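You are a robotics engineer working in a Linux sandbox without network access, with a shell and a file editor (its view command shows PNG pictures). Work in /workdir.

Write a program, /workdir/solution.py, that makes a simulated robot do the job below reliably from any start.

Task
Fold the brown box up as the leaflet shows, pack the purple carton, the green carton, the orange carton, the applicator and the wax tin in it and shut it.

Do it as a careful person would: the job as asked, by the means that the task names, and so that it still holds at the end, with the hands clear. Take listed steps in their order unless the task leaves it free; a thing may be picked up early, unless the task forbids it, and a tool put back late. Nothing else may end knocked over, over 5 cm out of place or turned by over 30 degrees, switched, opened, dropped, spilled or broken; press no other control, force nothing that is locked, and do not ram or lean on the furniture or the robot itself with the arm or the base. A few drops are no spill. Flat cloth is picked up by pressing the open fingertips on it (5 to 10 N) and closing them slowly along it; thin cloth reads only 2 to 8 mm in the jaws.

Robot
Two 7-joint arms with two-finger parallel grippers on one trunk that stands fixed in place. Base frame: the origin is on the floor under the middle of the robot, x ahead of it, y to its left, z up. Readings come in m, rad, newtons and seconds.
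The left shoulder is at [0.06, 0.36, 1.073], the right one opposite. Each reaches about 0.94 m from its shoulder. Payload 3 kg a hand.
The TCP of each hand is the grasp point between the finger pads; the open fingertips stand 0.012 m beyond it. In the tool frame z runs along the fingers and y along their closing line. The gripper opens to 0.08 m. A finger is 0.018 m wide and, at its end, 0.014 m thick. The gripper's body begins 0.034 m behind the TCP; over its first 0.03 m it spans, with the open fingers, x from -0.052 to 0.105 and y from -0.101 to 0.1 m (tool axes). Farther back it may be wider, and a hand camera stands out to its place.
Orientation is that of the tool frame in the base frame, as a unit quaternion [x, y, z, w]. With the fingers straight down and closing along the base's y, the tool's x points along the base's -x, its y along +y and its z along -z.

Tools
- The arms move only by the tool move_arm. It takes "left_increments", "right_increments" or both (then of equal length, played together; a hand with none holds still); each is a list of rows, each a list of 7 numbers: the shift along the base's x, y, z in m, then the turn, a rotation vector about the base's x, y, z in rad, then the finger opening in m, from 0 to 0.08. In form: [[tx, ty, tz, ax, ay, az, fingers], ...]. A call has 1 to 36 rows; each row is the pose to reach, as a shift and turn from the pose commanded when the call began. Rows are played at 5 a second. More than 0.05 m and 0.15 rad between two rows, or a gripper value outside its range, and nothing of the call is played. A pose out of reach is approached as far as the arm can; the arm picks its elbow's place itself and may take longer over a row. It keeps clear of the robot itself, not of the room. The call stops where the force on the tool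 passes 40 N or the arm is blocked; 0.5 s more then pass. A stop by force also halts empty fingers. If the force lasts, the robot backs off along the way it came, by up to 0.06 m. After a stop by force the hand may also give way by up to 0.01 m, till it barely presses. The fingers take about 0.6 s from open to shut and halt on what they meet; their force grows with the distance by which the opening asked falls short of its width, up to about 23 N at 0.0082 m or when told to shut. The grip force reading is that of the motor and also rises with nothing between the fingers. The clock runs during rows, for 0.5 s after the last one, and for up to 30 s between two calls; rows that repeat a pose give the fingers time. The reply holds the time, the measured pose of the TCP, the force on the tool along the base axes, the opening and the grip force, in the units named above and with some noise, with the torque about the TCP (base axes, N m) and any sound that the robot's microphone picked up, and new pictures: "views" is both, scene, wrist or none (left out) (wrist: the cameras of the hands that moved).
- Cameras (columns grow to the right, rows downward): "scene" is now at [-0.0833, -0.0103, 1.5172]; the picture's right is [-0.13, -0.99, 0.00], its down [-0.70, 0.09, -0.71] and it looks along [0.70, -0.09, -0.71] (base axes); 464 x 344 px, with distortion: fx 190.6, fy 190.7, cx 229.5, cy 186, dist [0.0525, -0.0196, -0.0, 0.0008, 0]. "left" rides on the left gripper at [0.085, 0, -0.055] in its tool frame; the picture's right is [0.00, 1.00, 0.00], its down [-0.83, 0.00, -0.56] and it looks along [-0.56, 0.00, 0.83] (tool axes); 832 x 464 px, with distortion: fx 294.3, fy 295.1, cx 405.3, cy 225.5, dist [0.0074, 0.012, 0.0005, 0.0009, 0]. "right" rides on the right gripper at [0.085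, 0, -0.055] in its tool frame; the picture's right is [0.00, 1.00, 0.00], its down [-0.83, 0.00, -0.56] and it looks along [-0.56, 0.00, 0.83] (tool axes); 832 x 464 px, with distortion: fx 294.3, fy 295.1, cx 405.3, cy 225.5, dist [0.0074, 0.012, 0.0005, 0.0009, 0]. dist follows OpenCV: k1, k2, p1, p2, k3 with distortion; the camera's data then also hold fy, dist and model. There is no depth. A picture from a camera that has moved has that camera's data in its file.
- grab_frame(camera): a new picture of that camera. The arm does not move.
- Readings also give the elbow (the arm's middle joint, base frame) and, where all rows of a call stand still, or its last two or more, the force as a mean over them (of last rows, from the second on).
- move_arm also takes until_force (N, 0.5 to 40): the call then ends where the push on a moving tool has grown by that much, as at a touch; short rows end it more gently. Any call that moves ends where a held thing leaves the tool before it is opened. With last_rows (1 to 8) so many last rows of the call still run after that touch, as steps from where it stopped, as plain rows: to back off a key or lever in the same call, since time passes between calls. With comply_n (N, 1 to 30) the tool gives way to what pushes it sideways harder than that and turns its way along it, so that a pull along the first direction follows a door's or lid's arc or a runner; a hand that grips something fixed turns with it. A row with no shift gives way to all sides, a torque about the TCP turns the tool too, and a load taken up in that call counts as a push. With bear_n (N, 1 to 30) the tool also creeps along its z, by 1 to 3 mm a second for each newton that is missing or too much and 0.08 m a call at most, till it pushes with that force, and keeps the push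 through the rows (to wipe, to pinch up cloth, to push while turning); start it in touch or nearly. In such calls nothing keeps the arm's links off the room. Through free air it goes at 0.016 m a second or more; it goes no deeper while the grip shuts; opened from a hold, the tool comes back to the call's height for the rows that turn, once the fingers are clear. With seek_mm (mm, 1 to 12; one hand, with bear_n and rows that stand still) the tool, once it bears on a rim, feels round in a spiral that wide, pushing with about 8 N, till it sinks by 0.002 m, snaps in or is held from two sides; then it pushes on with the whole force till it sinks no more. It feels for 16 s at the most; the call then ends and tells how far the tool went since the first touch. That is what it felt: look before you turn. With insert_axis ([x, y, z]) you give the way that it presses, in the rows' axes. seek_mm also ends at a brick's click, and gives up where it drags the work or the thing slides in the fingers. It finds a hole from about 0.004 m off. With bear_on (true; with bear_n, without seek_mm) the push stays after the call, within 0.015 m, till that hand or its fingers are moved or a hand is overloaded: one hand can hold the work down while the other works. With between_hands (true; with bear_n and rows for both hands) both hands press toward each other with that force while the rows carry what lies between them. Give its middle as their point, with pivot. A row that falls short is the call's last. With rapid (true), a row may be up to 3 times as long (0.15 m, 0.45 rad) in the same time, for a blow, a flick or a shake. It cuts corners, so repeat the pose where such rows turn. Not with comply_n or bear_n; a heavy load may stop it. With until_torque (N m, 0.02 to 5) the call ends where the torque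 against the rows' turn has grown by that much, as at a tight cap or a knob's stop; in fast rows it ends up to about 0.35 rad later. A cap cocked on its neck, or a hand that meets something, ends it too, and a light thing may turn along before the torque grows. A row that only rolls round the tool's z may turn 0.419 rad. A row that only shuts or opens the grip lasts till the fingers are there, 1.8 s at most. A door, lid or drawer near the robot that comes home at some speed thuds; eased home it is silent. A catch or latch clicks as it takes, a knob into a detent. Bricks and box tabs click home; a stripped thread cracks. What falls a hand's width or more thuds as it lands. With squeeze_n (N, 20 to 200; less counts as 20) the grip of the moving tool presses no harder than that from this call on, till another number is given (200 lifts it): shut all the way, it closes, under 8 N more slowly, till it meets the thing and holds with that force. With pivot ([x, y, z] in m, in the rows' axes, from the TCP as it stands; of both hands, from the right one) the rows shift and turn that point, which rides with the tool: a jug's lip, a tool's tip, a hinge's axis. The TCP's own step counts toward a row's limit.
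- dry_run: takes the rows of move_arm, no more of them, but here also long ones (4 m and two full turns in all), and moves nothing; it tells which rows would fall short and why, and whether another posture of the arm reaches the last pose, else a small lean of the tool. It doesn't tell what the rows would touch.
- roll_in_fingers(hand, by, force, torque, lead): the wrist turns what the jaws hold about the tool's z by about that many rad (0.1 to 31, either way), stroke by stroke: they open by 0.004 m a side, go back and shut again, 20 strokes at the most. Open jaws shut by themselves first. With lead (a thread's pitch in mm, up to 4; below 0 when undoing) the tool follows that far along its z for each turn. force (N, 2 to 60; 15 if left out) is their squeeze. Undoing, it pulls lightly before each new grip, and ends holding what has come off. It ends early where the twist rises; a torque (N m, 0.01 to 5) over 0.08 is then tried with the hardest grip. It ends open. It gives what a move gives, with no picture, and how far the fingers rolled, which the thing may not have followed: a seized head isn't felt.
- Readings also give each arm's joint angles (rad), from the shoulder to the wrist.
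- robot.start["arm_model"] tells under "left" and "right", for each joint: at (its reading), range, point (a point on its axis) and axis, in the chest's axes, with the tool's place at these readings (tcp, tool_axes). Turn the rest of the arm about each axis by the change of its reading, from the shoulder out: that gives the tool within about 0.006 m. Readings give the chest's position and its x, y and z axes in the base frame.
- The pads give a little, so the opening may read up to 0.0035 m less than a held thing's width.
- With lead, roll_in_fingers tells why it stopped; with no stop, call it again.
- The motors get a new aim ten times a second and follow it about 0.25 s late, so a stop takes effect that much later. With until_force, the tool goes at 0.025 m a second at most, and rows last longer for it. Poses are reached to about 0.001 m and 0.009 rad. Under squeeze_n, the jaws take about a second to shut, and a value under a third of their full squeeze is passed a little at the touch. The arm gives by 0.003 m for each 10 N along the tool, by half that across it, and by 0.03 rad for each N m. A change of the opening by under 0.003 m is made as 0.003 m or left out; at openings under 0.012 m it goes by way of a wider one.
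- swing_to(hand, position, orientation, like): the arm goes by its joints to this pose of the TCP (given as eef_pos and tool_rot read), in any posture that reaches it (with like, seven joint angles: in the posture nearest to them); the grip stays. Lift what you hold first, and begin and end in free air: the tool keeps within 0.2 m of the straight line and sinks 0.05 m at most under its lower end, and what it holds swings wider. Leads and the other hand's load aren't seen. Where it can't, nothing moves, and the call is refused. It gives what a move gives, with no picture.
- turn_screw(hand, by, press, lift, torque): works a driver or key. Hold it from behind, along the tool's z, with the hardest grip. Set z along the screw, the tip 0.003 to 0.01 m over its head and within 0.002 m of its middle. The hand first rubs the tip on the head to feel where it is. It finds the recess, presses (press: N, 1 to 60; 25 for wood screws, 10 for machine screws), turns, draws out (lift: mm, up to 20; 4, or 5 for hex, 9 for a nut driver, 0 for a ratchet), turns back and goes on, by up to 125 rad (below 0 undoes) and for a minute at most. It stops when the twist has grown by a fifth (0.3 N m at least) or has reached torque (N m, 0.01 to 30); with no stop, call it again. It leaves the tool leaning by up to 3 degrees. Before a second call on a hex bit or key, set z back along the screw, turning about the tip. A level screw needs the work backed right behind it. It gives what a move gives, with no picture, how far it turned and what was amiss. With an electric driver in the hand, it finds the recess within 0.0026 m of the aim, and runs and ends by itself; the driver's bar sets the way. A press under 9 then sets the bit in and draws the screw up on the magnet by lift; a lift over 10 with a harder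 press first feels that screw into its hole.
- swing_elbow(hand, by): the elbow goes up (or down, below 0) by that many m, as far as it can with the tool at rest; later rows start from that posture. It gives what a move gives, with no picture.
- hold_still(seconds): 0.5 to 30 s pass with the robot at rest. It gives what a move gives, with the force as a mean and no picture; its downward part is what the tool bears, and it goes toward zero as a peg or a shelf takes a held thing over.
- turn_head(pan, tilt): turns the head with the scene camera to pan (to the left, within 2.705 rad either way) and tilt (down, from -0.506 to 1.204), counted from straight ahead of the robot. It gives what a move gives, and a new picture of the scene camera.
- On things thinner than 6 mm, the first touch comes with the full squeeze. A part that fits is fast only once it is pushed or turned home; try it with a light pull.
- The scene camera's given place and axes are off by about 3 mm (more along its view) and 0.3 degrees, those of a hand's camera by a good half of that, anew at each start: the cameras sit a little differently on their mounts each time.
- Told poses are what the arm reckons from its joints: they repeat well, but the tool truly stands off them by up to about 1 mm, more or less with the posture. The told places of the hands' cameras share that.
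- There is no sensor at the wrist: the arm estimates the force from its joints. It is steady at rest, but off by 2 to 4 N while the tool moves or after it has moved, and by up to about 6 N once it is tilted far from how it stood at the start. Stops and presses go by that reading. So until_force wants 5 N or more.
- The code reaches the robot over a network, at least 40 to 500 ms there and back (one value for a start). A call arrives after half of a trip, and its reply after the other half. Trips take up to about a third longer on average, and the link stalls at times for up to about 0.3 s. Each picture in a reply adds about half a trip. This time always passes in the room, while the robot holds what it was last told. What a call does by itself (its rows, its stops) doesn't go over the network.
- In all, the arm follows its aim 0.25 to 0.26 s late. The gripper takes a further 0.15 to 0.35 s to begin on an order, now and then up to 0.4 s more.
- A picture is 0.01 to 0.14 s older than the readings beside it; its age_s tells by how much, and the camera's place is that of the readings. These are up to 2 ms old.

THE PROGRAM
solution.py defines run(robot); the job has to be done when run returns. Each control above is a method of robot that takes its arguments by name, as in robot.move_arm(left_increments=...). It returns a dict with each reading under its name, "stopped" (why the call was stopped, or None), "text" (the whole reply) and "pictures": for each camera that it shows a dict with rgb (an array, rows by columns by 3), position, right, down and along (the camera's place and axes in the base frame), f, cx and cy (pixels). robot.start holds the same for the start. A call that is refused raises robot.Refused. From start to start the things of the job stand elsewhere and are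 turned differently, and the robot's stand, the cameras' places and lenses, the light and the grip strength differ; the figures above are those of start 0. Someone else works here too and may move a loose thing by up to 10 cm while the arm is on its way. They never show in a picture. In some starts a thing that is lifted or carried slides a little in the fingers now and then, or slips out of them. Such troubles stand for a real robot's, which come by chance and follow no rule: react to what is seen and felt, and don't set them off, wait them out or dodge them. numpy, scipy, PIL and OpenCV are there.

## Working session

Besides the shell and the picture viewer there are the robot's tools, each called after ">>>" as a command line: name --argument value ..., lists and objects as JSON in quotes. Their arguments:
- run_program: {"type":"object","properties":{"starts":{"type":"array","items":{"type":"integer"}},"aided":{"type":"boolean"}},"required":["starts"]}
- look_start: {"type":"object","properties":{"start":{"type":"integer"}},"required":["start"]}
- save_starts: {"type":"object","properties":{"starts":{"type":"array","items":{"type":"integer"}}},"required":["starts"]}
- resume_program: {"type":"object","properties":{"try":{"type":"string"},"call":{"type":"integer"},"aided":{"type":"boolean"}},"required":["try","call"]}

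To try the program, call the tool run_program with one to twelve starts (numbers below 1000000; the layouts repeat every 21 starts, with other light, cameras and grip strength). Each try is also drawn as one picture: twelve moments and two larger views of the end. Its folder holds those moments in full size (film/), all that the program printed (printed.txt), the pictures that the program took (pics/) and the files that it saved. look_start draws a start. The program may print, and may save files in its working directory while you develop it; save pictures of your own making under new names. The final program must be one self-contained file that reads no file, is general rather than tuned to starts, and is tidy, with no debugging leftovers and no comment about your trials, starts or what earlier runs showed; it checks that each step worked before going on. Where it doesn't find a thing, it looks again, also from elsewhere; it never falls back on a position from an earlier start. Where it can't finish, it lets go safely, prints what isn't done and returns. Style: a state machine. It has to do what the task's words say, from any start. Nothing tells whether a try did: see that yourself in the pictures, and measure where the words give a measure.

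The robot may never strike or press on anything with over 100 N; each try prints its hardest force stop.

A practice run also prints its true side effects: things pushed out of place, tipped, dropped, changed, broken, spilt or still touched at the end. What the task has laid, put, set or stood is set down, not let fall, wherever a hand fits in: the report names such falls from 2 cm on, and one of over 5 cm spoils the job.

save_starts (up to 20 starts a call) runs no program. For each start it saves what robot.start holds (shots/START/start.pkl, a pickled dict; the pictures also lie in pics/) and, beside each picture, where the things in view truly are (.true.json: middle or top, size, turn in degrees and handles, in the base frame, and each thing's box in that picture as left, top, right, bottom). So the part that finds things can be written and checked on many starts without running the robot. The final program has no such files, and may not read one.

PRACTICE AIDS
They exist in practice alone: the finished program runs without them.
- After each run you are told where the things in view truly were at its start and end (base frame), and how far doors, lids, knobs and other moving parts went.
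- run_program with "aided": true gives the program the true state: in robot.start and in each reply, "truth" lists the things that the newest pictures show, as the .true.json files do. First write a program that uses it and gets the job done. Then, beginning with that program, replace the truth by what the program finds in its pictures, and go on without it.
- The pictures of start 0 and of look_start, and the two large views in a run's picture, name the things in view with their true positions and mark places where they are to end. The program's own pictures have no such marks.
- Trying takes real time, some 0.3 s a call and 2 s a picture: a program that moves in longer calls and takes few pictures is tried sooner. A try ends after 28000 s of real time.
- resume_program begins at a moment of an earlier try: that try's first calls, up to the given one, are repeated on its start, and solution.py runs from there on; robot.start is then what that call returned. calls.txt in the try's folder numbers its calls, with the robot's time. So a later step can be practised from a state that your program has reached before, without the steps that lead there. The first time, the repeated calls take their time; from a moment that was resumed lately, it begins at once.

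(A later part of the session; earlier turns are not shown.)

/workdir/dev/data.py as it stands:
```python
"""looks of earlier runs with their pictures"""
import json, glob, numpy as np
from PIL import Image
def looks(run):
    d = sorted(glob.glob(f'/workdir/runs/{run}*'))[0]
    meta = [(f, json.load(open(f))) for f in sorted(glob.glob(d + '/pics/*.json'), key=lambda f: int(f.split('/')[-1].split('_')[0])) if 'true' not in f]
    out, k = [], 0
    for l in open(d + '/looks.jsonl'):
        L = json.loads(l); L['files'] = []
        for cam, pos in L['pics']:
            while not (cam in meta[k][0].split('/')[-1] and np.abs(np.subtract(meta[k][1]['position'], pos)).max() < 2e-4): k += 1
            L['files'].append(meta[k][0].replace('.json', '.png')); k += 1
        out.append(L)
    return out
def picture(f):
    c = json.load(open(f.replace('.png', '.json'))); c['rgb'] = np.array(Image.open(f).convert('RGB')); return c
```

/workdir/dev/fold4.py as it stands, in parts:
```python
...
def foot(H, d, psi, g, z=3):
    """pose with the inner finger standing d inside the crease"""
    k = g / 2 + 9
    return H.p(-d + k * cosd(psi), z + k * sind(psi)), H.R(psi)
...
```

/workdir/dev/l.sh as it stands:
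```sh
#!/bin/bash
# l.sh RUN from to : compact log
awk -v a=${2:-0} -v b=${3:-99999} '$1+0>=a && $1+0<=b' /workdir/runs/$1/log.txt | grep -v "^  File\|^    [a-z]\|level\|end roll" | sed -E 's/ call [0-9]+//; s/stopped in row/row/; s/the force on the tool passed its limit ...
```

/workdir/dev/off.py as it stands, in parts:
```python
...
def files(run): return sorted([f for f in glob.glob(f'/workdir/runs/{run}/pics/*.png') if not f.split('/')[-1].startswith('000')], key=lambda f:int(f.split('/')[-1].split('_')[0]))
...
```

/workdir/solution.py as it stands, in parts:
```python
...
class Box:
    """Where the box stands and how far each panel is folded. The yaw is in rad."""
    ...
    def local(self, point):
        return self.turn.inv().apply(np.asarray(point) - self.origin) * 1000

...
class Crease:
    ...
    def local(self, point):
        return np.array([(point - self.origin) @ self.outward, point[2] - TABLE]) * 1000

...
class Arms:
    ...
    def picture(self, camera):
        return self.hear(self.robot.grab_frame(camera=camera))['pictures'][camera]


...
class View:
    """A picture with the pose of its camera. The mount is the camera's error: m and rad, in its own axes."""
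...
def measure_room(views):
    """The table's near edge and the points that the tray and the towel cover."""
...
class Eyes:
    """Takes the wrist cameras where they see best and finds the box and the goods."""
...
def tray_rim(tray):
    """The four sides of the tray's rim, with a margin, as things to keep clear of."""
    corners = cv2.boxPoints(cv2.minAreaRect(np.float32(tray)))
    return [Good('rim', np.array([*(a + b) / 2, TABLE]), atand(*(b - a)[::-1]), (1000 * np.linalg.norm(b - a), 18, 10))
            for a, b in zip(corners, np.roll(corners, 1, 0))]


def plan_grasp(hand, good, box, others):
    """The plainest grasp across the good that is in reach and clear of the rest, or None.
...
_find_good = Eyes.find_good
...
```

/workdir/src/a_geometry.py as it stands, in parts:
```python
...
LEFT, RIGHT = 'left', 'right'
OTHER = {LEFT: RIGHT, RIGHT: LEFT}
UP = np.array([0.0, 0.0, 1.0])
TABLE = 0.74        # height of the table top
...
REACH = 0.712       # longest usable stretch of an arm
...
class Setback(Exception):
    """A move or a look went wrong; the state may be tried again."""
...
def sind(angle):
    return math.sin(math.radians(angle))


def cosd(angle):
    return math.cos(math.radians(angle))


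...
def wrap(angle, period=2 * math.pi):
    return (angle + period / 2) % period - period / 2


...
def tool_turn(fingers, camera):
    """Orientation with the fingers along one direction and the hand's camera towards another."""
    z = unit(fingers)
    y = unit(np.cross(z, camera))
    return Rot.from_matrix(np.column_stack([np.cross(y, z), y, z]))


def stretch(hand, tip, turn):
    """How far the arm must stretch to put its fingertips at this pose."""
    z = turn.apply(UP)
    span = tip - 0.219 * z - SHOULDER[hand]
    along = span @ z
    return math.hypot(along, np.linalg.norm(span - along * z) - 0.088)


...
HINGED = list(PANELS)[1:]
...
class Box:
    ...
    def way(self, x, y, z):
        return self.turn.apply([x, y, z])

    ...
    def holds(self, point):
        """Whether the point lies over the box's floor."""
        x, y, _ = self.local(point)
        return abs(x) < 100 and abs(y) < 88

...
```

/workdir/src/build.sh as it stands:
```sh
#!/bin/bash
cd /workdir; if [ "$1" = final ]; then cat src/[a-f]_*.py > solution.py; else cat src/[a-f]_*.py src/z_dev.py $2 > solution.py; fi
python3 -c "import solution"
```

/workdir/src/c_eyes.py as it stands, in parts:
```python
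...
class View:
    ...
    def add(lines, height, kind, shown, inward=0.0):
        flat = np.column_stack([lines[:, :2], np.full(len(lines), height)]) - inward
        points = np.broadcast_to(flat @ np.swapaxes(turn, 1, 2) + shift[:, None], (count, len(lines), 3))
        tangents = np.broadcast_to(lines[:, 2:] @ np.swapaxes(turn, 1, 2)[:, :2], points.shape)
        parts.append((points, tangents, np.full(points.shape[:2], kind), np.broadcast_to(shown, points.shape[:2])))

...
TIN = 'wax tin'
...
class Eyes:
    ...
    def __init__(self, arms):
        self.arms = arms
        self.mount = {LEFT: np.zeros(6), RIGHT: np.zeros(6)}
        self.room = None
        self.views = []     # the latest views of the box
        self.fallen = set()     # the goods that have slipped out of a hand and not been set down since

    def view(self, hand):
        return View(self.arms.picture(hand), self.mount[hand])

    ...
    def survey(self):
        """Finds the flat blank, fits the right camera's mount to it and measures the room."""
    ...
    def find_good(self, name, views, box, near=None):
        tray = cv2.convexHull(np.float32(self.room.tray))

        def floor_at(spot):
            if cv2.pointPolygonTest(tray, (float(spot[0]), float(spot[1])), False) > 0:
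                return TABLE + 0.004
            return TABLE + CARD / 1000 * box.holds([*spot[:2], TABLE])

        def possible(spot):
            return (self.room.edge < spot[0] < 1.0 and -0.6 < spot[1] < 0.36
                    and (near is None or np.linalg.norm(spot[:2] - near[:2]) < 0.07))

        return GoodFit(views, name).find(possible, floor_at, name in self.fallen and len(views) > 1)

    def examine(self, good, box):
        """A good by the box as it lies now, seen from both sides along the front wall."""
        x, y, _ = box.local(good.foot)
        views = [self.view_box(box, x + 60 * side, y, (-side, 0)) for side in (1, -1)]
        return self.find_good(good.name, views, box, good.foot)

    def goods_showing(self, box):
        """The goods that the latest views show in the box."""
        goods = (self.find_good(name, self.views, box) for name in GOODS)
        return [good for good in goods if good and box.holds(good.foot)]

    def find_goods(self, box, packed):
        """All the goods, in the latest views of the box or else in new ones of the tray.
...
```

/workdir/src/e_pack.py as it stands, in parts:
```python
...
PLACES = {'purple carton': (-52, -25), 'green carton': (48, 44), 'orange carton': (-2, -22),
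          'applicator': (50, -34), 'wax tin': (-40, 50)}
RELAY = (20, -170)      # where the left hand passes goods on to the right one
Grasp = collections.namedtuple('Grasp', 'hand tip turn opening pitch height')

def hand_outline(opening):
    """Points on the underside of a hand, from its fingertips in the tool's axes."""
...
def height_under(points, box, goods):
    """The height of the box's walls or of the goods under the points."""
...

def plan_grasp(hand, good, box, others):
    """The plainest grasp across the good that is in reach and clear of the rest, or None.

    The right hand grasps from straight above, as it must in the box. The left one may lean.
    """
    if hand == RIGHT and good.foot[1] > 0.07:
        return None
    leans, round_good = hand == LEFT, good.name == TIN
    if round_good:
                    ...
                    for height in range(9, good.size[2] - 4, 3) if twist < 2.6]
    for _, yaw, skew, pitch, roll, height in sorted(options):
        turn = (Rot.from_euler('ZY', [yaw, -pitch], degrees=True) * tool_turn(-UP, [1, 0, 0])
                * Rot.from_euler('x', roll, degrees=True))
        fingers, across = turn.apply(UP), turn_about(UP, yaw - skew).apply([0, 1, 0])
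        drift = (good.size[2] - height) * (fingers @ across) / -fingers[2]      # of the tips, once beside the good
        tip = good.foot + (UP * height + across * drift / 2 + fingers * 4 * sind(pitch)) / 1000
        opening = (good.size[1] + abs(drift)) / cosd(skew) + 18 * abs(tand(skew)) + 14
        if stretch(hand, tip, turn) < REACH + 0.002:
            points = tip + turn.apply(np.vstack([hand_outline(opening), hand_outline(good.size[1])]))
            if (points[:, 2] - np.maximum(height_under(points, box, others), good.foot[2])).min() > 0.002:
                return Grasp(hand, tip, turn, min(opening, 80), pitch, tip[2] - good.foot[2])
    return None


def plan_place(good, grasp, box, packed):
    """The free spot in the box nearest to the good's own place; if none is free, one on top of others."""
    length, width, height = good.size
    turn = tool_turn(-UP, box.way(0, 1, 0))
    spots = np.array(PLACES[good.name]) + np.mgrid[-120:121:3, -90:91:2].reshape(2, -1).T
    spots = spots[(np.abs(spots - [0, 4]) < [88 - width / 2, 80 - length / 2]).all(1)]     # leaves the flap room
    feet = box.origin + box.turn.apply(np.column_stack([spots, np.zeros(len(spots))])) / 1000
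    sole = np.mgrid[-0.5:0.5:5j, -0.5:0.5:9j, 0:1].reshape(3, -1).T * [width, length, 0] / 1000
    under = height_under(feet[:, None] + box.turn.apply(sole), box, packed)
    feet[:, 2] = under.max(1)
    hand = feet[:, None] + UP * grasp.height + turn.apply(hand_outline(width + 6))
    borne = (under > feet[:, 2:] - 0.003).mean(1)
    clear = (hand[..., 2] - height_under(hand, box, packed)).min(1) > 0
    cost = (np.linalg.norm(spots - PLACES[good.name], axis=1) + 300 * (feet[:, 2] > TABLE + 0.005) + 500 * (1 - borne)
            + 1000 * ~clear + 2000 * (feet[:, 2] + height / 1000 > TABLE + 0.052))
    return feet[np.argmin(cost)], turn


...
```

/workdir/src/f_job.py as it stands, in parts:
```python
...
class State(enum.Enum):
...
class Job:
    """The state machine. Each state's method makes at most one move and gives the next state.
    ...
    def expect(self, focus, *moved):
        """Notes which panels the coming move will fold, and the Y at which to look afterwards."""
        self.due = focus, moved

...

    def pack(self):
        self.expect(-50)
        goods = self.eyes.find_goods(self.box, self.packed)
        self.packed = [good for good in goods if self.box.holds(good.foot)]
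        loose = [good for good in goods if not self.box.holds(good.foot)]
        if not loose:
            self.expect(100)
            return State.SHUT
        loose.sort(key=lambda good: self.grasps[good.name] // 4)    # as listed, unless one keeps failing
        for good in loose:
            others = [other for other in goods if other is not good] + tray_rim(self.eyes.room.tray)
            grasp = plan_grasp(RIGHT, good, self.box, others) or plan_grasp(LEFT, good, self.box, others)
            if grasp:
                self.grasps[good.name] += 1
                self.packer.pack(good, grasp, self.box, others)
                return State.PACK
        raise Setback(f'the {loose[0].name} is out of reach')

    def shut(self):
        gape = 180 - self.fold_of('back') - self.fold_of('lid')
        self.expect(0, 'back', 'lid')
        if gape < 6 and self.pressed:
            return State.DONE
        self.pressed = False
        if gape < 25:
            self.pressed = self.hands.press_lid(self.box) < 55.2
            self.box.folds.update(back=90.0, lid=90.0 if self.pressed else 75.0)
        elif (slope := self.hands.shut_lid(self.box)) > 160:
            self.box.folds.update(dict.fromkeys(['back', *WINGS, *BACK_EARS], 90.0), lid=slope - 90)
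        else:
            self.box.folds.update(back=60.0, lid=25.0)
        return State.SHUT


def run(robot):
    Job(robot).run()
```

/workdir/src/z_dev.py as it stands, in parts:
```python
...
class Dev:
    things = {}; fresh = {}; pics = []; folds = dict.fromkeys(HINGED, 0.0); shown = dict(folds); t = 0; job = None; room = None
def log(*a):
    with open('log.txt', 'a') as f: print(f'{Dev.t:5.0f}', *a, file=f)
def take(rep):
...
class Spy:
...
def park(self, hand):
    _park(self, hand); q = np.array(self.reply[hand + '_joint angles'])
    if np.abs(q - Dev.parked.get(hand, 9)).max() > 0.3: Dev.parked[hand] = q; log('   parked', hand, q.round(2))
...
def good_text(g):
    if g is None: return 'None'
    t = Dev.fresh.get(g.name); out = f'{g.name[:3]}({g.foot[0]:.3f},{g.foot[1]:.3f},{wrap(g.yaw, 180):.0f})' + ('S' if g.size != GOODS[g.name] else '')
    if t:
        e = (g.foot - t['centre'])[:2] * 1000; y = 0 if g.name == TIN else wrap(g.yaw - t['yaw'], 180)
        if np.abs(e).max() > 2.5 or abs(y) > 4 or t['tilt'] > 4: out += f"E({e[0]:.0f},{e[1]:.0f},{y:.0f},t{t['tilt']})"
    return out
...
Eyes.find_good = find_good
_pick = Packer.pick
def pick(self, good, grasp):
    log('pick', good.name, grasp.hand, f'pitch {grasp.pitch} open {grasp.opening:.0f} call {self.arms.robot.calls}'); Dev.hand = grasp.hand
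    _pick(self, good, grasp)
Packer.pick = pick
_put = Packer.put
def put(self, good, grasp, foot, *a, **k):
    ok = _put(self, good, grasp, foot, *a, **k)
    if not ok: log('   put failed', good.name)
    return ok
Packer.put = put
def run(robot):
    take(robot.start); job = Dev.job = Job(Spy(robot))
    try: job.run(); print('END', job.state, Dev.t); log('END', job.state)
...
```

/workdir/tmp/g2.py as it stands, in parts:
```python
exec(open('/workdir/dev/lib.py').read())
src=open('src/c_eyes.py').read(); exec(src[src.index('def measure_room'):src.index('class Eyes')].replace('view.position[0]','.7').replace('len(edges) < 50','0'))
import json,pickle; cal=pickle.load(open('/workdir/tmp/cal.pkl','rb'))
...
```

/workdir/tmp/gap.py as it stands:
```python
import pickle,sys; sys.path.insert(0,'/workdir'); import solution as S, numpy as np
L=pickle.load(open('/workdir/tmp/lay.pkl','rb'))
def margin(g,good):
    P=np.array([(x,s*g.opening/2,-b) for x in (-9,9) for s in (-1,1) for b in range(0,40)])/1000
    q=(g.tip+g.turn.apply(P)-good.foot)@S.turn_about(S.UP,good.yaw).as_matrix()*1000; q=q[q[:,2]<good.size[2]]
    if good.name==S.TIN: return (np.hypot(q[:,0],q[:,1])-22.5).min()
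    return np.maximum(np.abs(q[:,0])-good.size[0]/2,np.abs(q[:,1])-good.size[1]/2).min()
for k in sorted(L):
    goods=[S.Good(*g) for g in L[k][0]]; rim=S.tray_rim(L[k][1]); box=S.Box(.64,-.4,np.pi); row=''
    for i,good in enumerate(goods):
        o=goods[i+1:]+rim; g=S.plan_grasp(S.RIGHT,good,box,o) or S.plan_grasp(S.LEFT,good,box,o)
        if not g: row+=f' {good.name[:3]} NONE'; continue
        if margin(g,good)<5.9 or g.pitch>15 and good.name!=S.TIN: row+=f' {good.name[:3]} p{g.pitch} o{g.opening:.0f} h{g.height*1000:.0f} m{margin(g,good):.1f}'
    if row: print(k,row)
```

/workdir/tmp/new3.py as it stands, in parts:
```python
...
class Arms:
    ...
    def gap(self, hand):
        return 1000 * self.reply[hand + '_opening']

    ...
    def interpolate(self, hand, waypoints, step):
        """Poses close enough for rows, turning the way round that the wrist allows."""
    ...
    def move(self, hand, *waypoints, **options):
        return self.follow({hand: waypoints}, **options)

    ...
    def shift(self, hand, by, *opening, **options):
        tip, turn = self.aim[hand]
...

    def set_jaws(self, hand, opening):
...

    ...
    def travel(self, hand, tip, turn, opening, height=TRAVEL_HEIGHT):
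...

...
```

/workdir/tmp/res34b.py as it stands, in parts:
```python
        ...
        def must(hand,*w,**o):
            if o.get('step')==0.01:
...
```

```bash
cd /workdir && W=200 dev/l.sh 110_start105 2230 9999 | grep -v moved | cut -c1-150 | head -50; cat > tmp/g110.py <<'E'
import sys,time; sys.path[:0]=['/workdir','/workdir/dev']
import solution as S, data, off, numpy as np, math
F=off.files('108_start105'); k=[i for i,f in enumerate(F) if 'left' in f][0]
V=[S.View(data.picture(f)) for f in F[:k+1]]
eyes=S.Eyes(None); eyes.room=S.measure_room(V[:k-4]+V[k-1:])
L=data.looks('110_start105')
for l in L:
    if l['kind']=='box': last=l
    if l['kind']=='goods' and 1930<l['t']<2500:
        views=[S.View(data.picture(f)) for f in last['files']]; box=S.Box(*last['est'])
        goods=[g for g in (S._find_good(eyes,n,views,box) for n in S.GOODS) if g]
        g=[g for g in goods if g.name=='green carton'][0]; others=[o for o in goods if o is not g]
        r=[S.plan_grasp(h,g,box,o) for h in (S.RIGHT,S.LEFT) for o in (others+S.tray_rim(eyes.room.tray),others,[])]
        print(l['t'],box.local(g.foot).round(),[x and (x.pitch,round(x.height*1000),round(x.opening)) for x in r],[(o.name[:3],*box.local(o.foot)[:2].round()) for o in others if box.local(o.foot)[1]>-230])
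E
python3 tmp/g110.py | sed 's/np.float64//g'
```

```text
 2248 goods pur(0.687,-0.165,-90)E(3,-3,-1,t0) ora(0.560,-0.023,-90)E(2,-3,0,t0) app(0.671,-0.025,-89)E(4,-3,-0,t0) wax(0.644,0.179,-16)E(5,-5,0,t0) i
 2255 hover app(0.670,-0.021,90)E(3,1,-1,t0)
 2255 SETBACK the applicator is not where it was |  (0.632,-0.189,+1.3) E(-1.6,1.6,-0.9)
 2272 goods pur(0.687,-0.164,-90)E(3,-2,-1,t0) gre(0.613,-0.063,-89)E(3,-2,-0,t0) ora(0.560,-0.023,-89)E(2,-3,1,t0) app(0.671,-0.024,-90)E(4,-2,-1,t0)
 2284 hover app(0.665,-0.023,-89)
 2284 pick applicator left pitch 0 open 52
 2299 put failed applicator
 2306 put failed applicator
 2326 goods pur(0.688,-0.165,-90)E(4,-3,-1,t0) gre(0.613,-0.063,-90)E(3,-2,-1,t0) ora(0.561,-0.024,-90)E(3,-3,0,t0) app(0.672,-0.024,90)E(5,-3,-0,t0) 
 2337 hover wax(0.637,0.186,35)
 2337 pick wax tin left pitch 0 open 59
 2353 put failed wax tin
 2359 put failed wax tin
 2366 put failed wax tin
 2376 SETBACK no room to set the wax tin down |  (0.632,-0.189,+1.3) E(-1.9,1.5,-0.9)
 2394 goods pur(0.688,-0.165,-90)E(4,-3,-1,t0) ora(0.561,-0.023,-89)E(3,-2,1,t0) app(0.671,-0.024,-90)E(3,-3,0,t0) wax(0.643,0.179,-26)E(5,-6,0,t0) in
 2405 hover wax(0.636,0.186,22)
 2405 pick wax tin left pitch 0 open 59
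 2420 put failed wax tin
 2426 put failed wax tin
 2433 put failed wax tin
 2443 SETBACK no room to set the wax tin down |  (0.632,-0.189,+1.3) E(-1.9,1.5,-0.9)
 2457 goods pur(0.687,-0.165,-90)E(3,-3,-1,t0) gre(0.613,-0.064,-90)E(3,-3,-1,t0) ora(0.560,-0.024,-89)E(2,-3,1,t0) app(0.671,-0.025,-90)E(3,-4,0,t0) 
 2468 hover wax(0.633,0.186,-12)E(-3,1,0,t0)
 2468 pick wax tin left pitch 0 open 59
 2484 put failed wax tin
 2490 put failed wax tin
 2497 put failed wax tin
 2507 SETBACK no room to set the wax tin down |  (0.632,-0.189,+1.3) E(-1.7,1.6,-0.9)
 2524 goods pur(0.687,-0.164,-90)E(3,-2,-1,t0) gre(0.613,-0.064,-89)E(3,-3,-0,t0) ora(0.561,-0.024,-89)E(3,-3,1,t0) app(0.672,-0.024,-90)E(4,-3,0,t0) 
 2536 hover wax(0.632,0.187,1)
 2536 pick wax tin left pitch 0 open 59
 2551 put failed wax tin
 2557 put failed wax tin
 2564 put failed wax tin
 2574 SETBACK no room to set the wax tin down |  (0.632,-0.189,+1.3) E(-1.9,1.3,-0.8)
 2588 goods pur(0.687,-0.165,-90)E(3,-3,-1,t0) gre(0.613,-0.063,-90)E(3,-2,-1,t0) ora(0.561,-0.024,-89)E(3,-3,1,t0) app(0.672,-0.024,-90)E(4,-3,0,t0) 
 2601 hover ora(0.557,-0.021,-90)
 2601 pick orange carton left pitch 0 open 40
 2606 SETBACK the fingers met something beside the orange carton |  (0.632,-0.189,+1.3) E(-1.9,1.2,-0.7) q0.79
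 2622 goods pur(0.688,-0.164,-90)E(4,-2,-1,t0) gre(0.613,-0.063,-90)E(3,-2,-1,t0) ora(0.561,-0.025,-89)E(3,-4,1,t0) app(0.672,-0.024,-90)E(4,-3,0,t0) 
 2634 hover ora(0.557,-0.021,-90)
 2634 pick orange carton left pitch 0 open 46
 2649 put failed orange carton
 2670 goods pur(0.688,-0.165,-90)E(4,-3,-1,t0) gre(0.613,-0.064,88)E(3,-3,-3,t0) ora(0.559,-0.024,-89)E(3,-2,0,t0) app(0.672,-0.025,-89)E(4,-4,1,t0) w
 2678 hover ora(0.559,-0.023,-90)E(3,-1,-1,t0)
 2678 SETBACK the orange carton is not where it was |  (0.632,-0.189,+1.3) RFE=90 E(-1.7,1.0,-0.7)
 2696 goods pur(0.687,-0.165,-89)E(3,-3,-0,t0) gre(0.614,-0.063,-90)E(4,-2,-1,t0) ora(0.559,-0.024,-89)E(3,-2,-0,t0) app(0.672,-0.024,-89)E(4,-3,1,t0)
 2709 hover ora(0.555,-0.021,-88)
1940.3 [  21. -126.    0.] [(0, 12, 54), (0, 12, 54), (0, 12, 54), (0, 12, 54), (0, 12, 54), (0, 12, 54)] [('pur', (-52.0), (-25.0))]
1963.8 [  21. -126.    0.] [(0, 12, 54), (0, 12, 54), (0, 12, 54), (0, 12, 54), (0, 12, 54), (0, 12, 54)] [('pur', (-52.0), (-25.0))]
2001.3 [  21. -126.    0.] [(0, 12, 54), (0, 12, 54), (0, 12, 54), (0, 12, 54), (0, 12, 54), (0, 12, 54)] [('pur', (-51.0), (-25.0))]
2047.8 [  20. -128.    0.] [None, None, (0, 9, 54), None, None, (0, 9, 54)] [('pur', (-51.0), (-25.0)), ('ora', (73.0), (-169.0))]
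2093.9 [  18. -128.    0.] [None, None, (0, 9, 54), None, None, (0, 9, 54)] [('pur', (-53.0), (-25.0)), ('ora', (72.0), (-166.0))]
2139.5 [  18. -128.    0.] [None, None, (0, 9, 54), None, None, (0, 9, 54)] [('pur', (-54.0), (-25.0)), ('ora', (72.0), (-168.0))]
2194.2 [  21. -128.    0.] [None, None, (0, 9, 54), None, None, (0, 9, 54)] [('pur', (-53.0), (-25.0)), ('ora', (72.0), (-167.0)), ('app', (-37.0), (-165.0))]
2247.7 [  21. -127.    0.] [None, None, (0, 9, 54), None, None, (0, 9, 54)] [('pur', (-53.0), (-25.0)), ('ora', (73.0), (-168.0)), ('app', (-38.0), (-165.0))]
2271.7 [  20. -127.    0.] [None, None, (0, 9, 54), None, None, (0, 9, 54)] [('pur', (-53.0), (-26.0)), ('ora', (72.0), (-168.0)), ('app', (-38.0), (-166.0))]
2326.4 [  19. -128.    0.] [None, None, (0, 9, 54), None, None, (0, 9, 54)] [('pur', (-54.0), (-25.0)), ('ora', (71.0), (-168.0)), ('app', (-39.0), (-167.0))]
2393.8 [  21. -128.    0.] [None, None, (0, 9, 54), None, None, (0, 9, 54)] [('pur', (-54.0), (-25.0)), ('ora', (72.0), (-167.0)), ('app', (-38.0), (-166.0))]
2457.4 [  20. -127.    0.] [None, None, (0, 9, 54), None, None, (0, 9, 54)] [('pur', (-53.0), (-25.0)), ('ora', (72.0), (-167.0)), ('app', (-38.0), (-165.0))]
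```

```bash
cd /workdir && python3 - <<'E'
p='src/c_eyes.py'; s=open(p).read()
a=s.index('    def examine(self, good, box):'); b=s.index('    def goods_showing(self, box):'); s=s[:a]+s[b:]
s=s.replace("name in self.fallen and len(views) > 1)","name in self.fallen)")
s=s.replace("# the goods that have slipped out of a hand and not been set down since","# the goods that were taken up and have not been set down")
open(p,'w').write(s)

p='src/e_pack.py'; s=open(p).read()
s=s.replace("'hand tip turn opening pitch height')","'good hand tip turn opening pitch height')")
s=s.replace('''def plan_grasp(hand, good, box, others):''','''def grasp_across(hand, good, box, others):''')
s=s.replace('''        if stretch(hand, tip, turn) < REACH + 0.002:''','''        if opening < 90 and stretch(hand, tip, turn) < REACH + 0.002:''')
s=s.replace("return Grasp(hand, tip, turn,","return Grasp(good, hand, tip, turn,")
a=s.index('def plan_place(good, grasp, box, packed):')
s=s[:a]+'''def plan_grasp(hands, good, box, others):
    """A grasp with the first of these hands that has one. A good that is hemmed in is taken by its ends."""
    length, width, height = good.size
    ways = good, good._replace(yaw=good.yaw + 90, size=(width, length, height))
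    return next(filter(None, (grasp_across(hand, way, box, others) for way in ways for hand in hands)), None)


def best_spot(grasp, turn, box, others, spots, wish, room):
    """The spot nearest the wish with room for the good and the fingers; if there is none, one on top of others."""
    length, width, height = grasp.good.size
    feet = box.origin + box.turn.apply(np.column_stack([spots, np.zeros(len(spots))])) / 1000
    sole = np.mgrid[-0.5:0.5:5j, -0.5:0.5:9j, 0:1].reshape(3, -1).T * [width, length + room - 6, 0] / 1000
    under = height_under(feet[:, None] + box.turn.apply(sole), box, others)
    feet[:, 2] = under.max(1)
    tips = feet + UP * grasp.height
    hand = tips[:, None] + turn.apply(np.vstack([hand_outline(width + room), hand_outline(width + 6)]))
    borne = (under > feet[:, 2:] - 0.003).mean(1)
    clear = (hand[..., 2] - height_under(hand, box, others)).min(1) > 0
    beyond = np.array([stretch(grasp.hand, tip, turn) > REACH for tip in tips])
    cost = (np.linalg.norm(spots - wish, axis=1) + 300 * (feet[:, 2] > TABLE + 0.005) + 500 * (1 - borne)
            + 1000 * ~clear + 2000 * (feet[:, 2] + height / 1000 > TABLE + 0.052) + 4000 * beyond)
    return feet[np.argmin(cost)], turn


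def plan_place(grasp, box, others):
    """Where the good goes in the box, and the hand's turn there."""
    length, width, _ = grasp.good.size
    place = PLACES[grasp.good.name]
    spots = place + np.mgrid[-120:121:3, -90:91:2].reshape(2, -1).T
    spots = spots[(np.abs(spots - [0, 4]) < [88 - width / 2, 80 - length / 2]).all(1)]     # leaves the flap room
    return best_spot(grasp, tool_turn(-UP, box.way(0, 1, 0)), box, others, spots, place, 6)


def plan_relay(grasp, box, others):
    """Where the good goes in front of the box for the right hand to take it, and the hand's turn there."""
    ahead = -1 if grasp.hand == LEFT and grasp.pitch <= 10 else 1
    turn = tool_turn(box.way(0, ahead * sind(grasp.pitch), -cosd(grasp.pitch)), box.way(0, ahead, 0))
    spots = np.mgrid[-120:61:5, -220:-139:5].reshape(2, -1).T
    return best_spot(grasp, turn, box, others, spots, RELAY, 24)


class Packer:
    """Picks goods up and sets them down."""

    def __init__(self, arms, eyes):
        self.arms, self.eyes = arms, eyes

    def approach(self, grasp, box, others):
        """Looks at the good from close by. Gives the grasp for where it lies now."""
        hand, good = grasp.hand, grasp.good
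        self.arms.park(OTHER[hand])
        for _ in range(3):
            self.arms.travel(hand, grasp.tip - grasp.turn.apply(UP * 0.07), grasp.turn, 80)
            seen = self.eyes.find_good(good.name, [self.eyes.view(hand)], box, good.foot)
            if not seen and good.name in self.eyes.fallen:      # a wall may hide it from here
                return grasp
            grasp = seen and plan_grasp([hand], seen, box, others)
            if not grasp:
                break
            if np.linalg.norm(seen.foot - good.foot) < 0.012:
                return grasp
            good = seen
        raise Setback(f'the {good.name} is not where it was')

    def pick(self, grasp):
        arms, hand, good, back = self.arms, grasp.hand, grasp.good, -grasp.turn.apply(UP)
        arms.must(hand, *[(grasp.tip + back * 0.045, grasp.turn, grasp.opening)] * 3)
        down = arms.move(hand, (grasp.tip, grasp.turn), step=0.004, until_force=10)
        if not down and good.name not in self.eyes.fallen:      # one that leans may meet the palm
            raise Setback(f'the fingers met something beside the {good.name}')
        arms.set_jaws(hand, 0)
        if not 0.5 * good.size[1] < arms.gap(hand) < good.size[1] + 8:
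            raise Setback(f'the {good.name} is not between the fingers')
        self.eyes.fallen.add(good.name)
        self.carry(grasp, (arms.aim[hand][0] + back * 0.03, grasp.turn), step=0.01)

    def carry(self, grasp, *waypoints, **options):
        """Moves with the good, and on if it slides in the fingers. Tells whether it arrived."""
        for _ in range(3):
            arrived = self.arms.move(grasp.hand, *waypoints, laden=True, **options)
            if self.arms.gap(grasp.hand) < 0.4 * min(grasp.good.size[:2]):
                raise Setback(f'the {grasp.good.name} slipped out')
            if arrived:
                return True
            waypoints = waypoints[-1:]
        return False

    def put(self, grasp, foot, turn, lift, room=12, slack=0.05):
        """Carries the good so far above where it lay, and lowers it until it touches down.

        If that is more than the slack too early, the good stays in the hand. Tells whether it was set down.
        """
        arms, hand, good, tip = self.arms, grasp.hand, grasp.good, foot + UP * grasp.height
        here, here_turn = arms.aim[hand]
        above = np.array([*tip[:2], max(grasp.tip[2] + lift, here[2])])
        if not (self.carry(grasp, (np.array([*here[:2], above[2]]), here_turn))
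                and self.carry(grasp, (above, turn), step=0.03)):
            return False
        arms.move(hand, (tip - UP * 0.003, turn), step=0.003, laden=True, until_force=7)
        tip, too_early = arms.tip(hand), arms.tip(hand)[2] > tip[2] + slack
        if too_early or arms.gap(hand) < 0.4 * min(good.size[:2]):
            self.carry(grasp, (above, turn), step=0.02)
            return False
        arms.must(hand, *[(tip, turn, min(good.size[1] + room, 80))] * 4, (tip - turn.apply(UP * 0.03), turn),
                  (tip + UP * 0.11, turn), step=0.02)
        self.eyes.fallen.discard(good.name)
        return True

    def pack(self, grasp, box, others):
        """Puts the good in the box if the right hand has it level and across; else lays it ready for that."""
        grasp = self.approach(grasp, box, others)
        self.pick(grasp)
        good = grasp.good
        ready = grasp.hand == RIGHT and good.size[0] >= good.size[1] and good.foot[2] < TABLE + 0.008
        if ready and self.put(grasp, *plan_place(grasp, box, others), 0.074, room=6, slack=0.012):
            return
        lift = 0.074 if box.local(good.foot)[1] > -150 else 0.042
        if not self.put(grasp, *plan_relay(grasp, box, others), lift):
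            self.put(grasp, grasp.tip - UP * grasp.height, grasp.turn, lift)
            raise Setback(f'no room to set the {good.name} down')
'''
open(p,'w').write(s)

p='src/f_job.py'; s=open(p).read()
a=s.index('    def pack(self):'); b=s.index('    def shut(self):')
s=s[:a]+'''    def pack(self):
        """A good that has fallen into the box is taken up again and set down in its place, if that can be done."""
        self.expect(-50)
        goods = self.eyes.find_goods(self.box, self.packed)
        self.packed = [good for good in goods if self.box.holds(good.foot)]
        loose = [good for good in goods if not self.box.holds(good.foot)]
        fallen = [good for good in self.packed if good.name in self.eyes.fallen and self.grasps[good.name] < 8]
        for good in sorted(fallen + loose, key=lambda good: self.grasps[good.name] // 4):   # listed order, unless stuck
            others = [other for other in goods if other is not good] + tray_rim(self.eyes.room.tray)
            if grasp := plan_grasp([RIGHT, LEFT], good, self.box, others):
                self.grasps[good.name] += 1
                self.packer.pack(grasp, self.box, others)
                return State.PACK
        if loose:
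            raise Setback(f'the {loose[0].name} is out of reach')
        self.expect(100)
        return State.SHUT

'''+s[b:]
open(p,'w').write(s)

p='src/z_dev.py'; s=open(p).read()
a=s.index('_pick = Packer.pick'); b=s.index('def run(robot):')
s=s[:a]+'''_pick = Packer.pick
def pick(self, grasp):
    log('pick', grasp.good.name, grasp.hand, f'pitch {grasp.pitch} open {grasp.opening:.0f} rise {(grasp.good.foot[2] - TABLE) * 1000:.0f} h {grasp.height * 1000:.0f} call {self.arms.robot.calls}'); Dev.hand = grasp.hand
    _pick(self, grasp)
Packer.pick = pick
_put = Packer.put
def put(self, grasp, foot, *a, **k):
    log('   to', Dev.job.box.local(foot).round())
    ok = _put(self, grasp, foot, *a, **k)
    if not ok: log('   put failed', grasp.good.name)
    return ok
Packer.put = put
'''+s[b:]
s=s.replace('''        e = (g.foot - t['centre'])[:2] * 1000; y = 0 if g.name == TIN else wrap(g.yaw - t['yaw'], 180)
        if np.abs(e).max() > 2.5 or abs(y) > 4 or t['tilt'] > 4: out += f"E({e[0]:.0f},{e[1]:.0f},{y:.0f},t{t['tilt']})"''','''        e = (g.foot + UP * g.size[2] / 2000 - t['centre']) * 1000; y = 0 if g.name == TIN else wrap(g.yaw - t['yaw'], 180)
        if np.abs(e).max() > Dev.tol or abs(y) > 4 or t['tilt'] > 4: out += f"E({e[0]:.0f},{e[1]:.0f},{e[2]:.0f},{y:.0f}d,t{t['tilt']})"''')
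s=s.replace("t = 0; job = None; room = None","t = 0; job = None; room = None; tol = 7.5")
open(p,'w').write(s)
E
cat > tmp/drops.py <<'E'

# forced drops for practice: DROPS[name] = list of (hand, Y or share) consumed in turn
_carry = Packer.carry
def carry(self, grasp, *waypoints, **options):
    name, hand, A, box = grasp.good.name, grasp.hand, self.arms, Dev.job.box
    todo = [d for d in DROPS.get(name, []) if d[0] == hand]
    if options.get('step') == 0.03 and todo:
        (tip0, turn0), (tip1, turn1) = A.aim[hand], waypoints[-1][:2]
        y0, y1, y = box.local(tip0)[1], box.local(tip1)[1], todo[0][1]
        s = y if hand == LEFT else (y - y0) / (y1 - y0 + 1e-9)
        if 0 <= s <= 1.001 and (hand == LEFT or y1 > y0):
            DROPS[name].remove(todo[0]); path = A.interpolate(hand, waypoints[-1:], 0.002); tip, turn, _ = path[min(len(path) - 1, int(s * len(path)))]
            A.move(hand, (tip, turn), step=0.03); A.set_jaws(hand, min(80, grasp.good.size[1] + 8)); A.shift(hand, UP * 0.05); A.set_jaws(hand, 0)
            log('   FORCED DROP', name, box.local(tip).round())
    return _carry(self, grasp, *waypoints, **options)
Packer.carry = carry

def run(robot):
    take(robot.start); job = Dev.job = Job(Spy(robot))
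    import sys, solution_shim_dummy
E
python3 - <<'E'
s=open('/workdir/tmp/drops.py').read()
s=s[:s.index('def run(robot):')]+'''def run(robot):
    take(robot.start); job = Dev.job = Job(Spy(robot))
    import sys; sys.path.insert(0,'/workdir/dev'); import off, data, types
    job.eyes.mount[RIGHT], job.eyes.room = off.survey(types.SimpleNamespace(**globals()), '108_start105')
    f=dict.fromkeys(HINGED,90.); f.update({'back':29,'lid':1,'flap':100,'near wing':52,'far wing':52,'near back ear':88,'far back ear':88})
    job.box=Box(.632,-.186,math.pi+math.radians(1),f); job.state=State.PACK; job.expect(-50); Job.VISITS[State.PACK]=70
    try: job.run(); print('END', job.state, Dev.t); log('END', job.state)
    except Exception as e:
        log(traceback.format_exc()[-900:]); print('FAILED', repr(e)[:200])
'''
open('/workdir/tmp/drops.py','w').write(s)
open('/workdir/tmp/d1.py','w').write('''
DROPS = {'purple carton': [(RIGHT, -115), (RIGHT, -88)], 'green carton': [(RIGHT, -62), (RIGHT, -20)], 'orange carton': [(LEFT, 0.3), (RIGHT, -105)],
         'applicator': [(RIGHT, -55)], 'wax tin': [(RIGHT, -105), (RIGHT, -20)]}
''')
E
cat tmp/d1.py tmp/drops.py > tmp/x.py; src/build.sh dev tmp/x.py
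```

```text
(no output)
```

>>> resume_program --try "108_start105" --call 558 --aided true

```text
start 105: the program ran to its end; ended at 4490 s after 1098 calls; force stops 0; side effects: care wax was dropped, not set down; care clay was dropped, not set down; care swabs was dropped, not set down; care block was dropped, not set down; green carton was let fall 7 cm into its place; orange carton was let fall 7 cm into its place; picture: runs/111_start105/film.png
truly, at the start (base frame, m): brown box middle [0.702, -0.223, 0.741], turned 176.0 degrees; purple carton middle [0.873, 0.088, 0.757], turned 68.0 degrees; brown box inside top [0.702, -0.224, 0.743], turned 176.0 degrees; green carton middle [0.813, 0.113, 0.753], turned 68.0 degrees; orange carton middle [0.753, 0.137, 0.754], turned 68.0 degrees; applicator middle [0.699, 0.16, 0.755], turned 68.0 degrees; wax tin middle [0.639, 0.184, 0.754], turned 68.0 degrees; brown box right side middle [0.574, -0.214, 0.741], turned to 0.0 degrees (shut 90.0, open 0.0); brown box right back ear middle [0.566, -0.331, 0.741], turned to 0.0 degrees (shut 90.0, open 0.0); brown box right front ear middle [0.583, -0.096, 0.741], turned to -0.0 degrees (shut 90.0, open 0.0); brown box back wall middle [0.694, -0.341, 0.741], turned to -0.0 degrees (shut 90.0, open 0.0); brown box right lid wing middle [0.568, -0.448, 0.741], turned to 0.0 degrees (shut 90.0, open 0.0); blue goods tray middle [0.757, 0.136, 0.744], turned 68.0 degrees; brown box front wall middle [0.711, -0.105, 0.741], turned to -0.0 degrees (shut 90.0, open 0.0); brown box wall top middle [0.713, -0.075, 0.741], turned to -0.0 degrees (shut 90.0, open 0.0); brown box lid middle [0.686, -0.453, 0.741], turned to 0.0 degrees (shut 90.0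, open 0.0)
truly, at the end (base frame, m): brown box middle [0.632, -0.185, 0.741], turned -179.0 degrees; purple carton middle [0.608, -0.017, 0.753], turned 91.0 degrees; brown box inside top [0.632, -0.187, 0.743], turned -179.0 degrees; green carton middle [0.599, -0.167, 0.752], turned 92.0 degrees; orange carton middle [0.655, -0.01, 0.75], turned -86.0 degrees; applicator middle [0.648, -0.138, 0.754], turned 91.0 degrees; wax tin middle [0.612, -0.032, 0.776], turned -58.0 degrees; brown box lid flap middle [0.637, -0.459, 0.871], turned to 99.9 degrees (shut 90.0, open 0.0); brown box right lid wing middle [0.526, -0.395, 0.826], turned to 51.5 degrees (shut 90.0, open 0.0); brown box lid middle [0.636, -0.398, 0.811], turned to 0.7 degrees (shut 90.0, open 0.0); teal towel middle [0.698, -0.77, 0.759], its own corners [[0.714, -0.763, 0.741], [0.76, -0.85, 0.741], [0.714, -0.802, 0.791], [0.6, -0.674, 0.741]], 29% lying open; brown box left lid wing middle [0.746, -0.391, 0.826], turned to 51.4 degrees (shut 90.0, open 0.0); brown box right back ear middle [0.562, -0.275, 0.768], turned to 89.6 degrees (shut 90.0, open 0.0); brown box back wall middle [0.634, -0.3, 0.755], turned to 29.2 degrees (shut 90.0, open 0.0)
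truly, parts that move: brown box right side turns from 90 (shut) to 0 (open) degrees: 0 at the start, 0 to 90 on the way, 90 at the end; brown box right back ear turns from 90 (shut) to 0 (open) degrees: 0 at the start, 0 to 89.6 on the way, 89.6 at the end; brown box right front ear turns from 90 (shut) to 0 (open) degrees: -0 at the start, -0 to -0 on the way, -0 at the end; brown box back wall turns from 90 (shut) to 0 (open) degrees: -0 at the start, -0 to 29.3 on the way, 29.2 at the end; brown box right lid wing turns from 90 (shut) to 0 (open) degrees: 0 at the start, 0 to 51.5 on the way, 51.5 at the end; brown box front wall turns from 90 (shut) to 0 (open) degrees: -0 at the start, -0 to 89.5 on the way, 89.5 at the end; brown box wall top turns from 90 (shut) to 0 (open) degrees: -0 at the start, -0 to 90.7 on the way, 90.7 at the end; brown box lid turns from 90 (shut) to 0 (open) degrees: 0 at the start, 0 to 0.8 on the way, 0.7 at the end
Could not pack the goods (the wax tin is not in sight). Not done: pack the goods; shut the lid.
END State.PACK 4489.8
```

```bash
cd /workdir; cat tmp/gap2.py; ls runs | tail -2; W=170 dev/l.sh $(ls runs | tail -1) | grep -v "moved\|parked" | sed -E 's/ \| +\(0\.6[^|]*//; s/carton //' | cut -c1-150
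```

```text
import pickle,sys,importlib,collections; sys.path[:0]=['/workdir','/workdir/keep']; import numpy as np
S=importlib.import_module(sys.argv[1]); L=pickle.load(open('/workdir/tmp/lay.pkl','rb')); rng=np.random.default_rng(1)
exec(open('/workdir/tmp/gap.py').read().split("'rb'))\n")[1].split('for k in')[0])
for k in (0,3,6,7,8,10):
    rim=S.tray_rim(L[k][1]); box=S.Box(.64,-.4,np.pi); C=collections.Counter()
    for n in range(12):
        e=np.array([*rng.normal(size=2)*.0015,0]); goods=[S.Good(g[0],g[1]+e,g[2]+rng.normal(),g[3]) for g in L[k][0]]
        for i,good in enumerate(goods[:4]):
            o=goods[i+1:]+rim; g=S.plan_grasp(S.RIGHT,good,box,o) or S.plan_grasp(S.LEFT,good,box,o)
            if not g: C[good.name[:3]+' NONE']+=1
            elif margin(g,good)<5 or i==0 and k in (0,3,6,7): C[f'{good.name[:3]} p{g.pitch} o{g.opening:.0f} h{g.height*1000:.0f} m{margin(g,good):.0f}']+=1
    print(k,dict(C))
110_start105
111_start105

 1641 goods in: 0
 1649 hover pur(0.873,0.090,68)
 1649 pick purple left pitch 30 open 72 rise 4 h 13
 1658 to [ 20. -170. 3.]
 1704 goods in: 0
 1717 hover pur(0.613,-0.011,-89)
 1717 pick purple right pitch 0 open 42 rise 0 h 9
 1725 to [-52. -25. 3.]
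 1732 FORCED DROP purple [ -11. -113. 83.]
 1733 SETBACK the purple slipped out
 1762 goods pur(0.643,0.008,-90)E(3,-1,0,-1d,t180) in: 0
 1775 hover pur(0.642,0.008,-90)E(2,-1,0,-1d,t180)
 1775 pick purple right pitch 0 open 42 rise 0 h 9
 1783 to [-52. -25. 3.]
 1790 FORCED DROP purple [-37. -87. 83.]
 1792 SETBACK the purple slipped out
 1820 goods pur(0.669,-0.100,-88)E(2,-1,2,0d,t180) in: 1
 1831 hover pur(0.669,-0.099,-89)E(2,-0,2,-1d,t180)
 1831 pick purple right pitch 0 open 42 rise 58 h 9
 1840 to [ 20. -170. 3.]
 1874 goods pur(0.609,-0.019,-89)E(1,-2,0,0d,t180) in: 0
 1879 hover gre(0.812,0.114,68)
 1879 pick green left pitch 0 open 54 rise 4 h 9
 1888 to [ -40. -170. 3.]
 1909 goods pur(0.611,-0.020,-89)E(3,-3,0,0d,t180) in: 0
 1917 hover gre(0.674,-0.019,90)
 1917 pick green right pitch 0 open 54 rise 0 h 9
 1926 to [48. 44. 3.]
 1933 FORCED DROP green [ 3. -60. 83.]
 1934 SETBACK the green slipped out
 1951 goods pur(0.612,-0.018,-89)E(4,-1,0,-0d,t180) gre(0.629,-0.133,-90)E(2,-1,1,-1d,t47) in: 1
 1959 hover gre(0.629,-0.134,-89)E(2,-2,1,-0d,t47)
 1959 pick green right pitch 0 open 54 rise 27 h 9
 1967 to [ -20. -220. 3.]
 1987 goods pur(0.611,-0.019,-89)E(3,-2,0,-0d,t180) in: 0
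 1994 hover gre(0.650,0.050,-89)
 1994 pick green right pitch 0 open 54 rise 0 h 9
 2002 to [48. 44. 3.]
 2010 FORCED DROP green [ 32. -20. 83.]
 2012 SETBACK the green slipped out
 2028 goods pur(0.609,-0.018,-89)E(1,-1,0,-0d,t180) in: 1
 2040 hover ora(0.753,0.138,67)
 2040 pick orange left pitch 0 open 40 rise 4 h 9
 2048 to [ -35. -170. 3.]
 2054 FORCED DROP orange [ -97. -277. 55.]
 2056 SETBACK the orange slipped out
 2072 goods pur(0.610,-0.019,-89)E(2,-2,0,-0d,t180) ora(0.732,0.094,74)E(6,3,-4,-0d,t6) in: 1
 2085 hover ora(0.724,0.090,74)E(-2,-1,-4,0d,t6)
 2085 pick orange left pitch 0 open 40 rise 4 h 9
 2093 to [ -35. -170. 3.]
 2114 goods pur(0.611,-0.018,-90)E(3,-1,0,-1d,t180) in: 1
 2122 hover ora(0.668,-0.018,-90)
 2122 pick orange right pitch 0 open 40 rise 0 h 9
 2130 to [-20. -22. 3.]
 2137 FORCED DROP orange [ -30. -105. 83.]
 2138 SETBACK the orange slipped out
 2154 goods pur(0.611,-0.017,-89)E(3,-0,0,0d,t180) ora(0.657,-0.011,-87)E(2,-1,0,-1d,t180) in: 1
 2168 hover app(0.698,0.158,67)
 2168 pick applicator left pitch 0 open 71 rise 4 h 9
 2177 to [ 55. -220. 3.]
 2199 goods pur(0.611,-0.017,-89)E(3,-0,0,0d,t180) ora(0.657,-0.011,-87)E(2,-1,0,-1d,t180) in: 1
 2209 hover app(0.579,0.034,-89)
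 2209 pick applicator right pitch 0 open 46 rise 0 h 9
 2217 to [-25. -34. 3.]
 2224 FORCED DROP applicator [-17. -54. 83.]
 2226 SETBACK the applicator slipped out
 2243 goods pur(0.611,-0.020,-89)E(3,-3,0,-0d,t180) ora(0.658,-0.011,-87)E(3,-1,0,-1d,t180) in: 2
 2256 hover app(0.647,-0.136,-89)
 2256 SETBACK the applicator is not where it was
 2275 goods pur(0.611,-0.020,-89)E(3,-3,0,-0d,t180) ora(0.657,-0.011,-87)E(2,-1,0,-1d,t180) in: 2
 2290 hover wax(0.637,0.185,23)
 2290 pick wax tin left pitch 0 open 59 rise 4 h 9
 2298 to [ 60. -220. 3.]
 2320 goods pur(0.611,-0.018,-89)E(3,-1,0,0d,t180) ora(0.657,-0.011,-87)E(2,-1,0,-1d,t180) in: 2
 2334 hover app(0.647,-0.135,-89)
 2334 SETBACK the applicator is not where it was
 2352 goods pur(0.611,-0.020,-89)E(3,-3,0,-0d,t180) ora(0.658,-0.012,-87)E(3,-2,0,-1d,t180) in: 2
 2364 hover wax(0.573,0.028,13)
 2364 pick wax tin right pitch 0 open 59 rise 0 h 9
 2372 to [-40. 50. 3.]
 2380 FORCED DROP wax tin [ 16. -103. 83.]
 2382 SETBACK the wax tin slipped out
 2416 SETBACK the wax tin is not in sight
 2452 SETBACK the wax tin is not in sight
 2492 SETBACK the wax tin is not in sight
 2532 SETBACK the wax tin is not in sight
 2571 SETBACK the wax tin is not in sight
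 2610 SETBACK the wax tin is not in sight
 2649 SETBACK the wax tin is not in sight
 2689 SETBACK the wax tin is not in sight
 2728 SETBACK the wax tin is not in sight
 2768 SETBACK the wax tin is not in sight
 2807 SETBACK the wax tin is not in sight
 2846 SETBACK the wax tin is not in sight
 2887 SETBACK the wax tin is not in sight
 2927 SETBACK the wax tin is not in sight
 2966 SETBACK the wax tin is not in sight
 3006 SETBACK the wax tin is not in sight
 3045 SETBACK the wax tin is not in sight
 3084 SETBACK the wax tin is not in sight
 3124 SETBACK the wax tin is not in sight
 3163 SETBACK the wax tin is not in sight
 3204 SETBACK the wax tin is not in sight
 3243 SETBACK the wax tin is not in sight
 3284 SETBACK the wax tin is not in sight
 3324 SETBACK the wax tin is not in sight
 3363 SETBACK the wax tin is not in sight
 3403 SETBACK the wax tin is not in sight
 3442 SETBACK the wax tin is not in sight
 3482 SETBACK the wax tin is not in sight
 3521 SETBACK the wax tin is not in sight
 3561 SETBACK the wax tin is not in sight
 3600 SETBACK the wax tin is not in sight
 3641 SETBACK the wax tin is not in sight
 3681 SETBACK the wax tin is not in sight
 3721 SETBACK the wax tin is not in sight
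 3761 SETBACK the wax tin is not in sight
 3802 SETBACK the wax tin is not in sight
 3843 SETBACK the wax tin is not in sight
 3883 SETBACK the wax tin is not in sight
 3923 SETBACK the wax tin is not in sight
 3963 SETBACK the wax tin is not in sight
 4002 SETBACK the wax tin is not in sight
 4041 SETBACK the wax tin is not in sight
 4080 SETBACK the wax tin is not in sight
 4119 SETBACK the wax tin is not in sight
 4158 SETBACK the wax tin is not in sight
 4197 SETBACK the wax tin is not in sight
 4236 SETBACK the wax tin is not in sight
 4276 SETBACK the wax tin is not in sight
 4317 SETBACK the wax tin is not in sight
 4357 SETBACK the wax tin is not in sight
 4397 SETBACK the wax tin is not in sight
 4438 SETBACK the wax tin is not in sight
 4477 SETBACK the wax tin is not in sight
 4490 END State.PACK
```

```bash
cd /workdir; grep "moved wax" runs/111_start105/log.txt | tail -3; python3 - <<'E'
import sys; sys.path[:0]=['/workdir','/workdir/dev']
import data
from PIL import Image
L=data.looks('111_start105')
b=[l for l in L if l['kind']=='box' and l['t']>2385][0]; g=[l for l in L if l['kind']=='goods' and l['t']>2385][0]
F=b['files']+g['files'][:2]; print(F)
im=Image.new('RGB',(1664,928))
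for i,f in enumerate(F): im.paste(Image.open(f),((i%2)*832,(i//2)*464))
im.save('tmp/a.png')
E
```

```text
 2374    moved wax tin [0.57, 0.03, 0.78] -> [0.57, 0.029, 0.824] 68.0 0
 2375    moved wax tin [0.57, 0.029, 0.824] -> [0.613, -0.083, 0.824] 62.0 1
 2377    moved wax tin [0.613, -0.083, 0.824] -> [0.612, -0.032, 0.776] -58.0 180
['/workdir/runs/111_start105/pics/931_right.png', '/workdir/runs/111_start105/pics/933_right.png', '/workdir/runs/111_start105/pics/936_left.png', '/workdir/runs/111_start105/pics/938_left.png']
```

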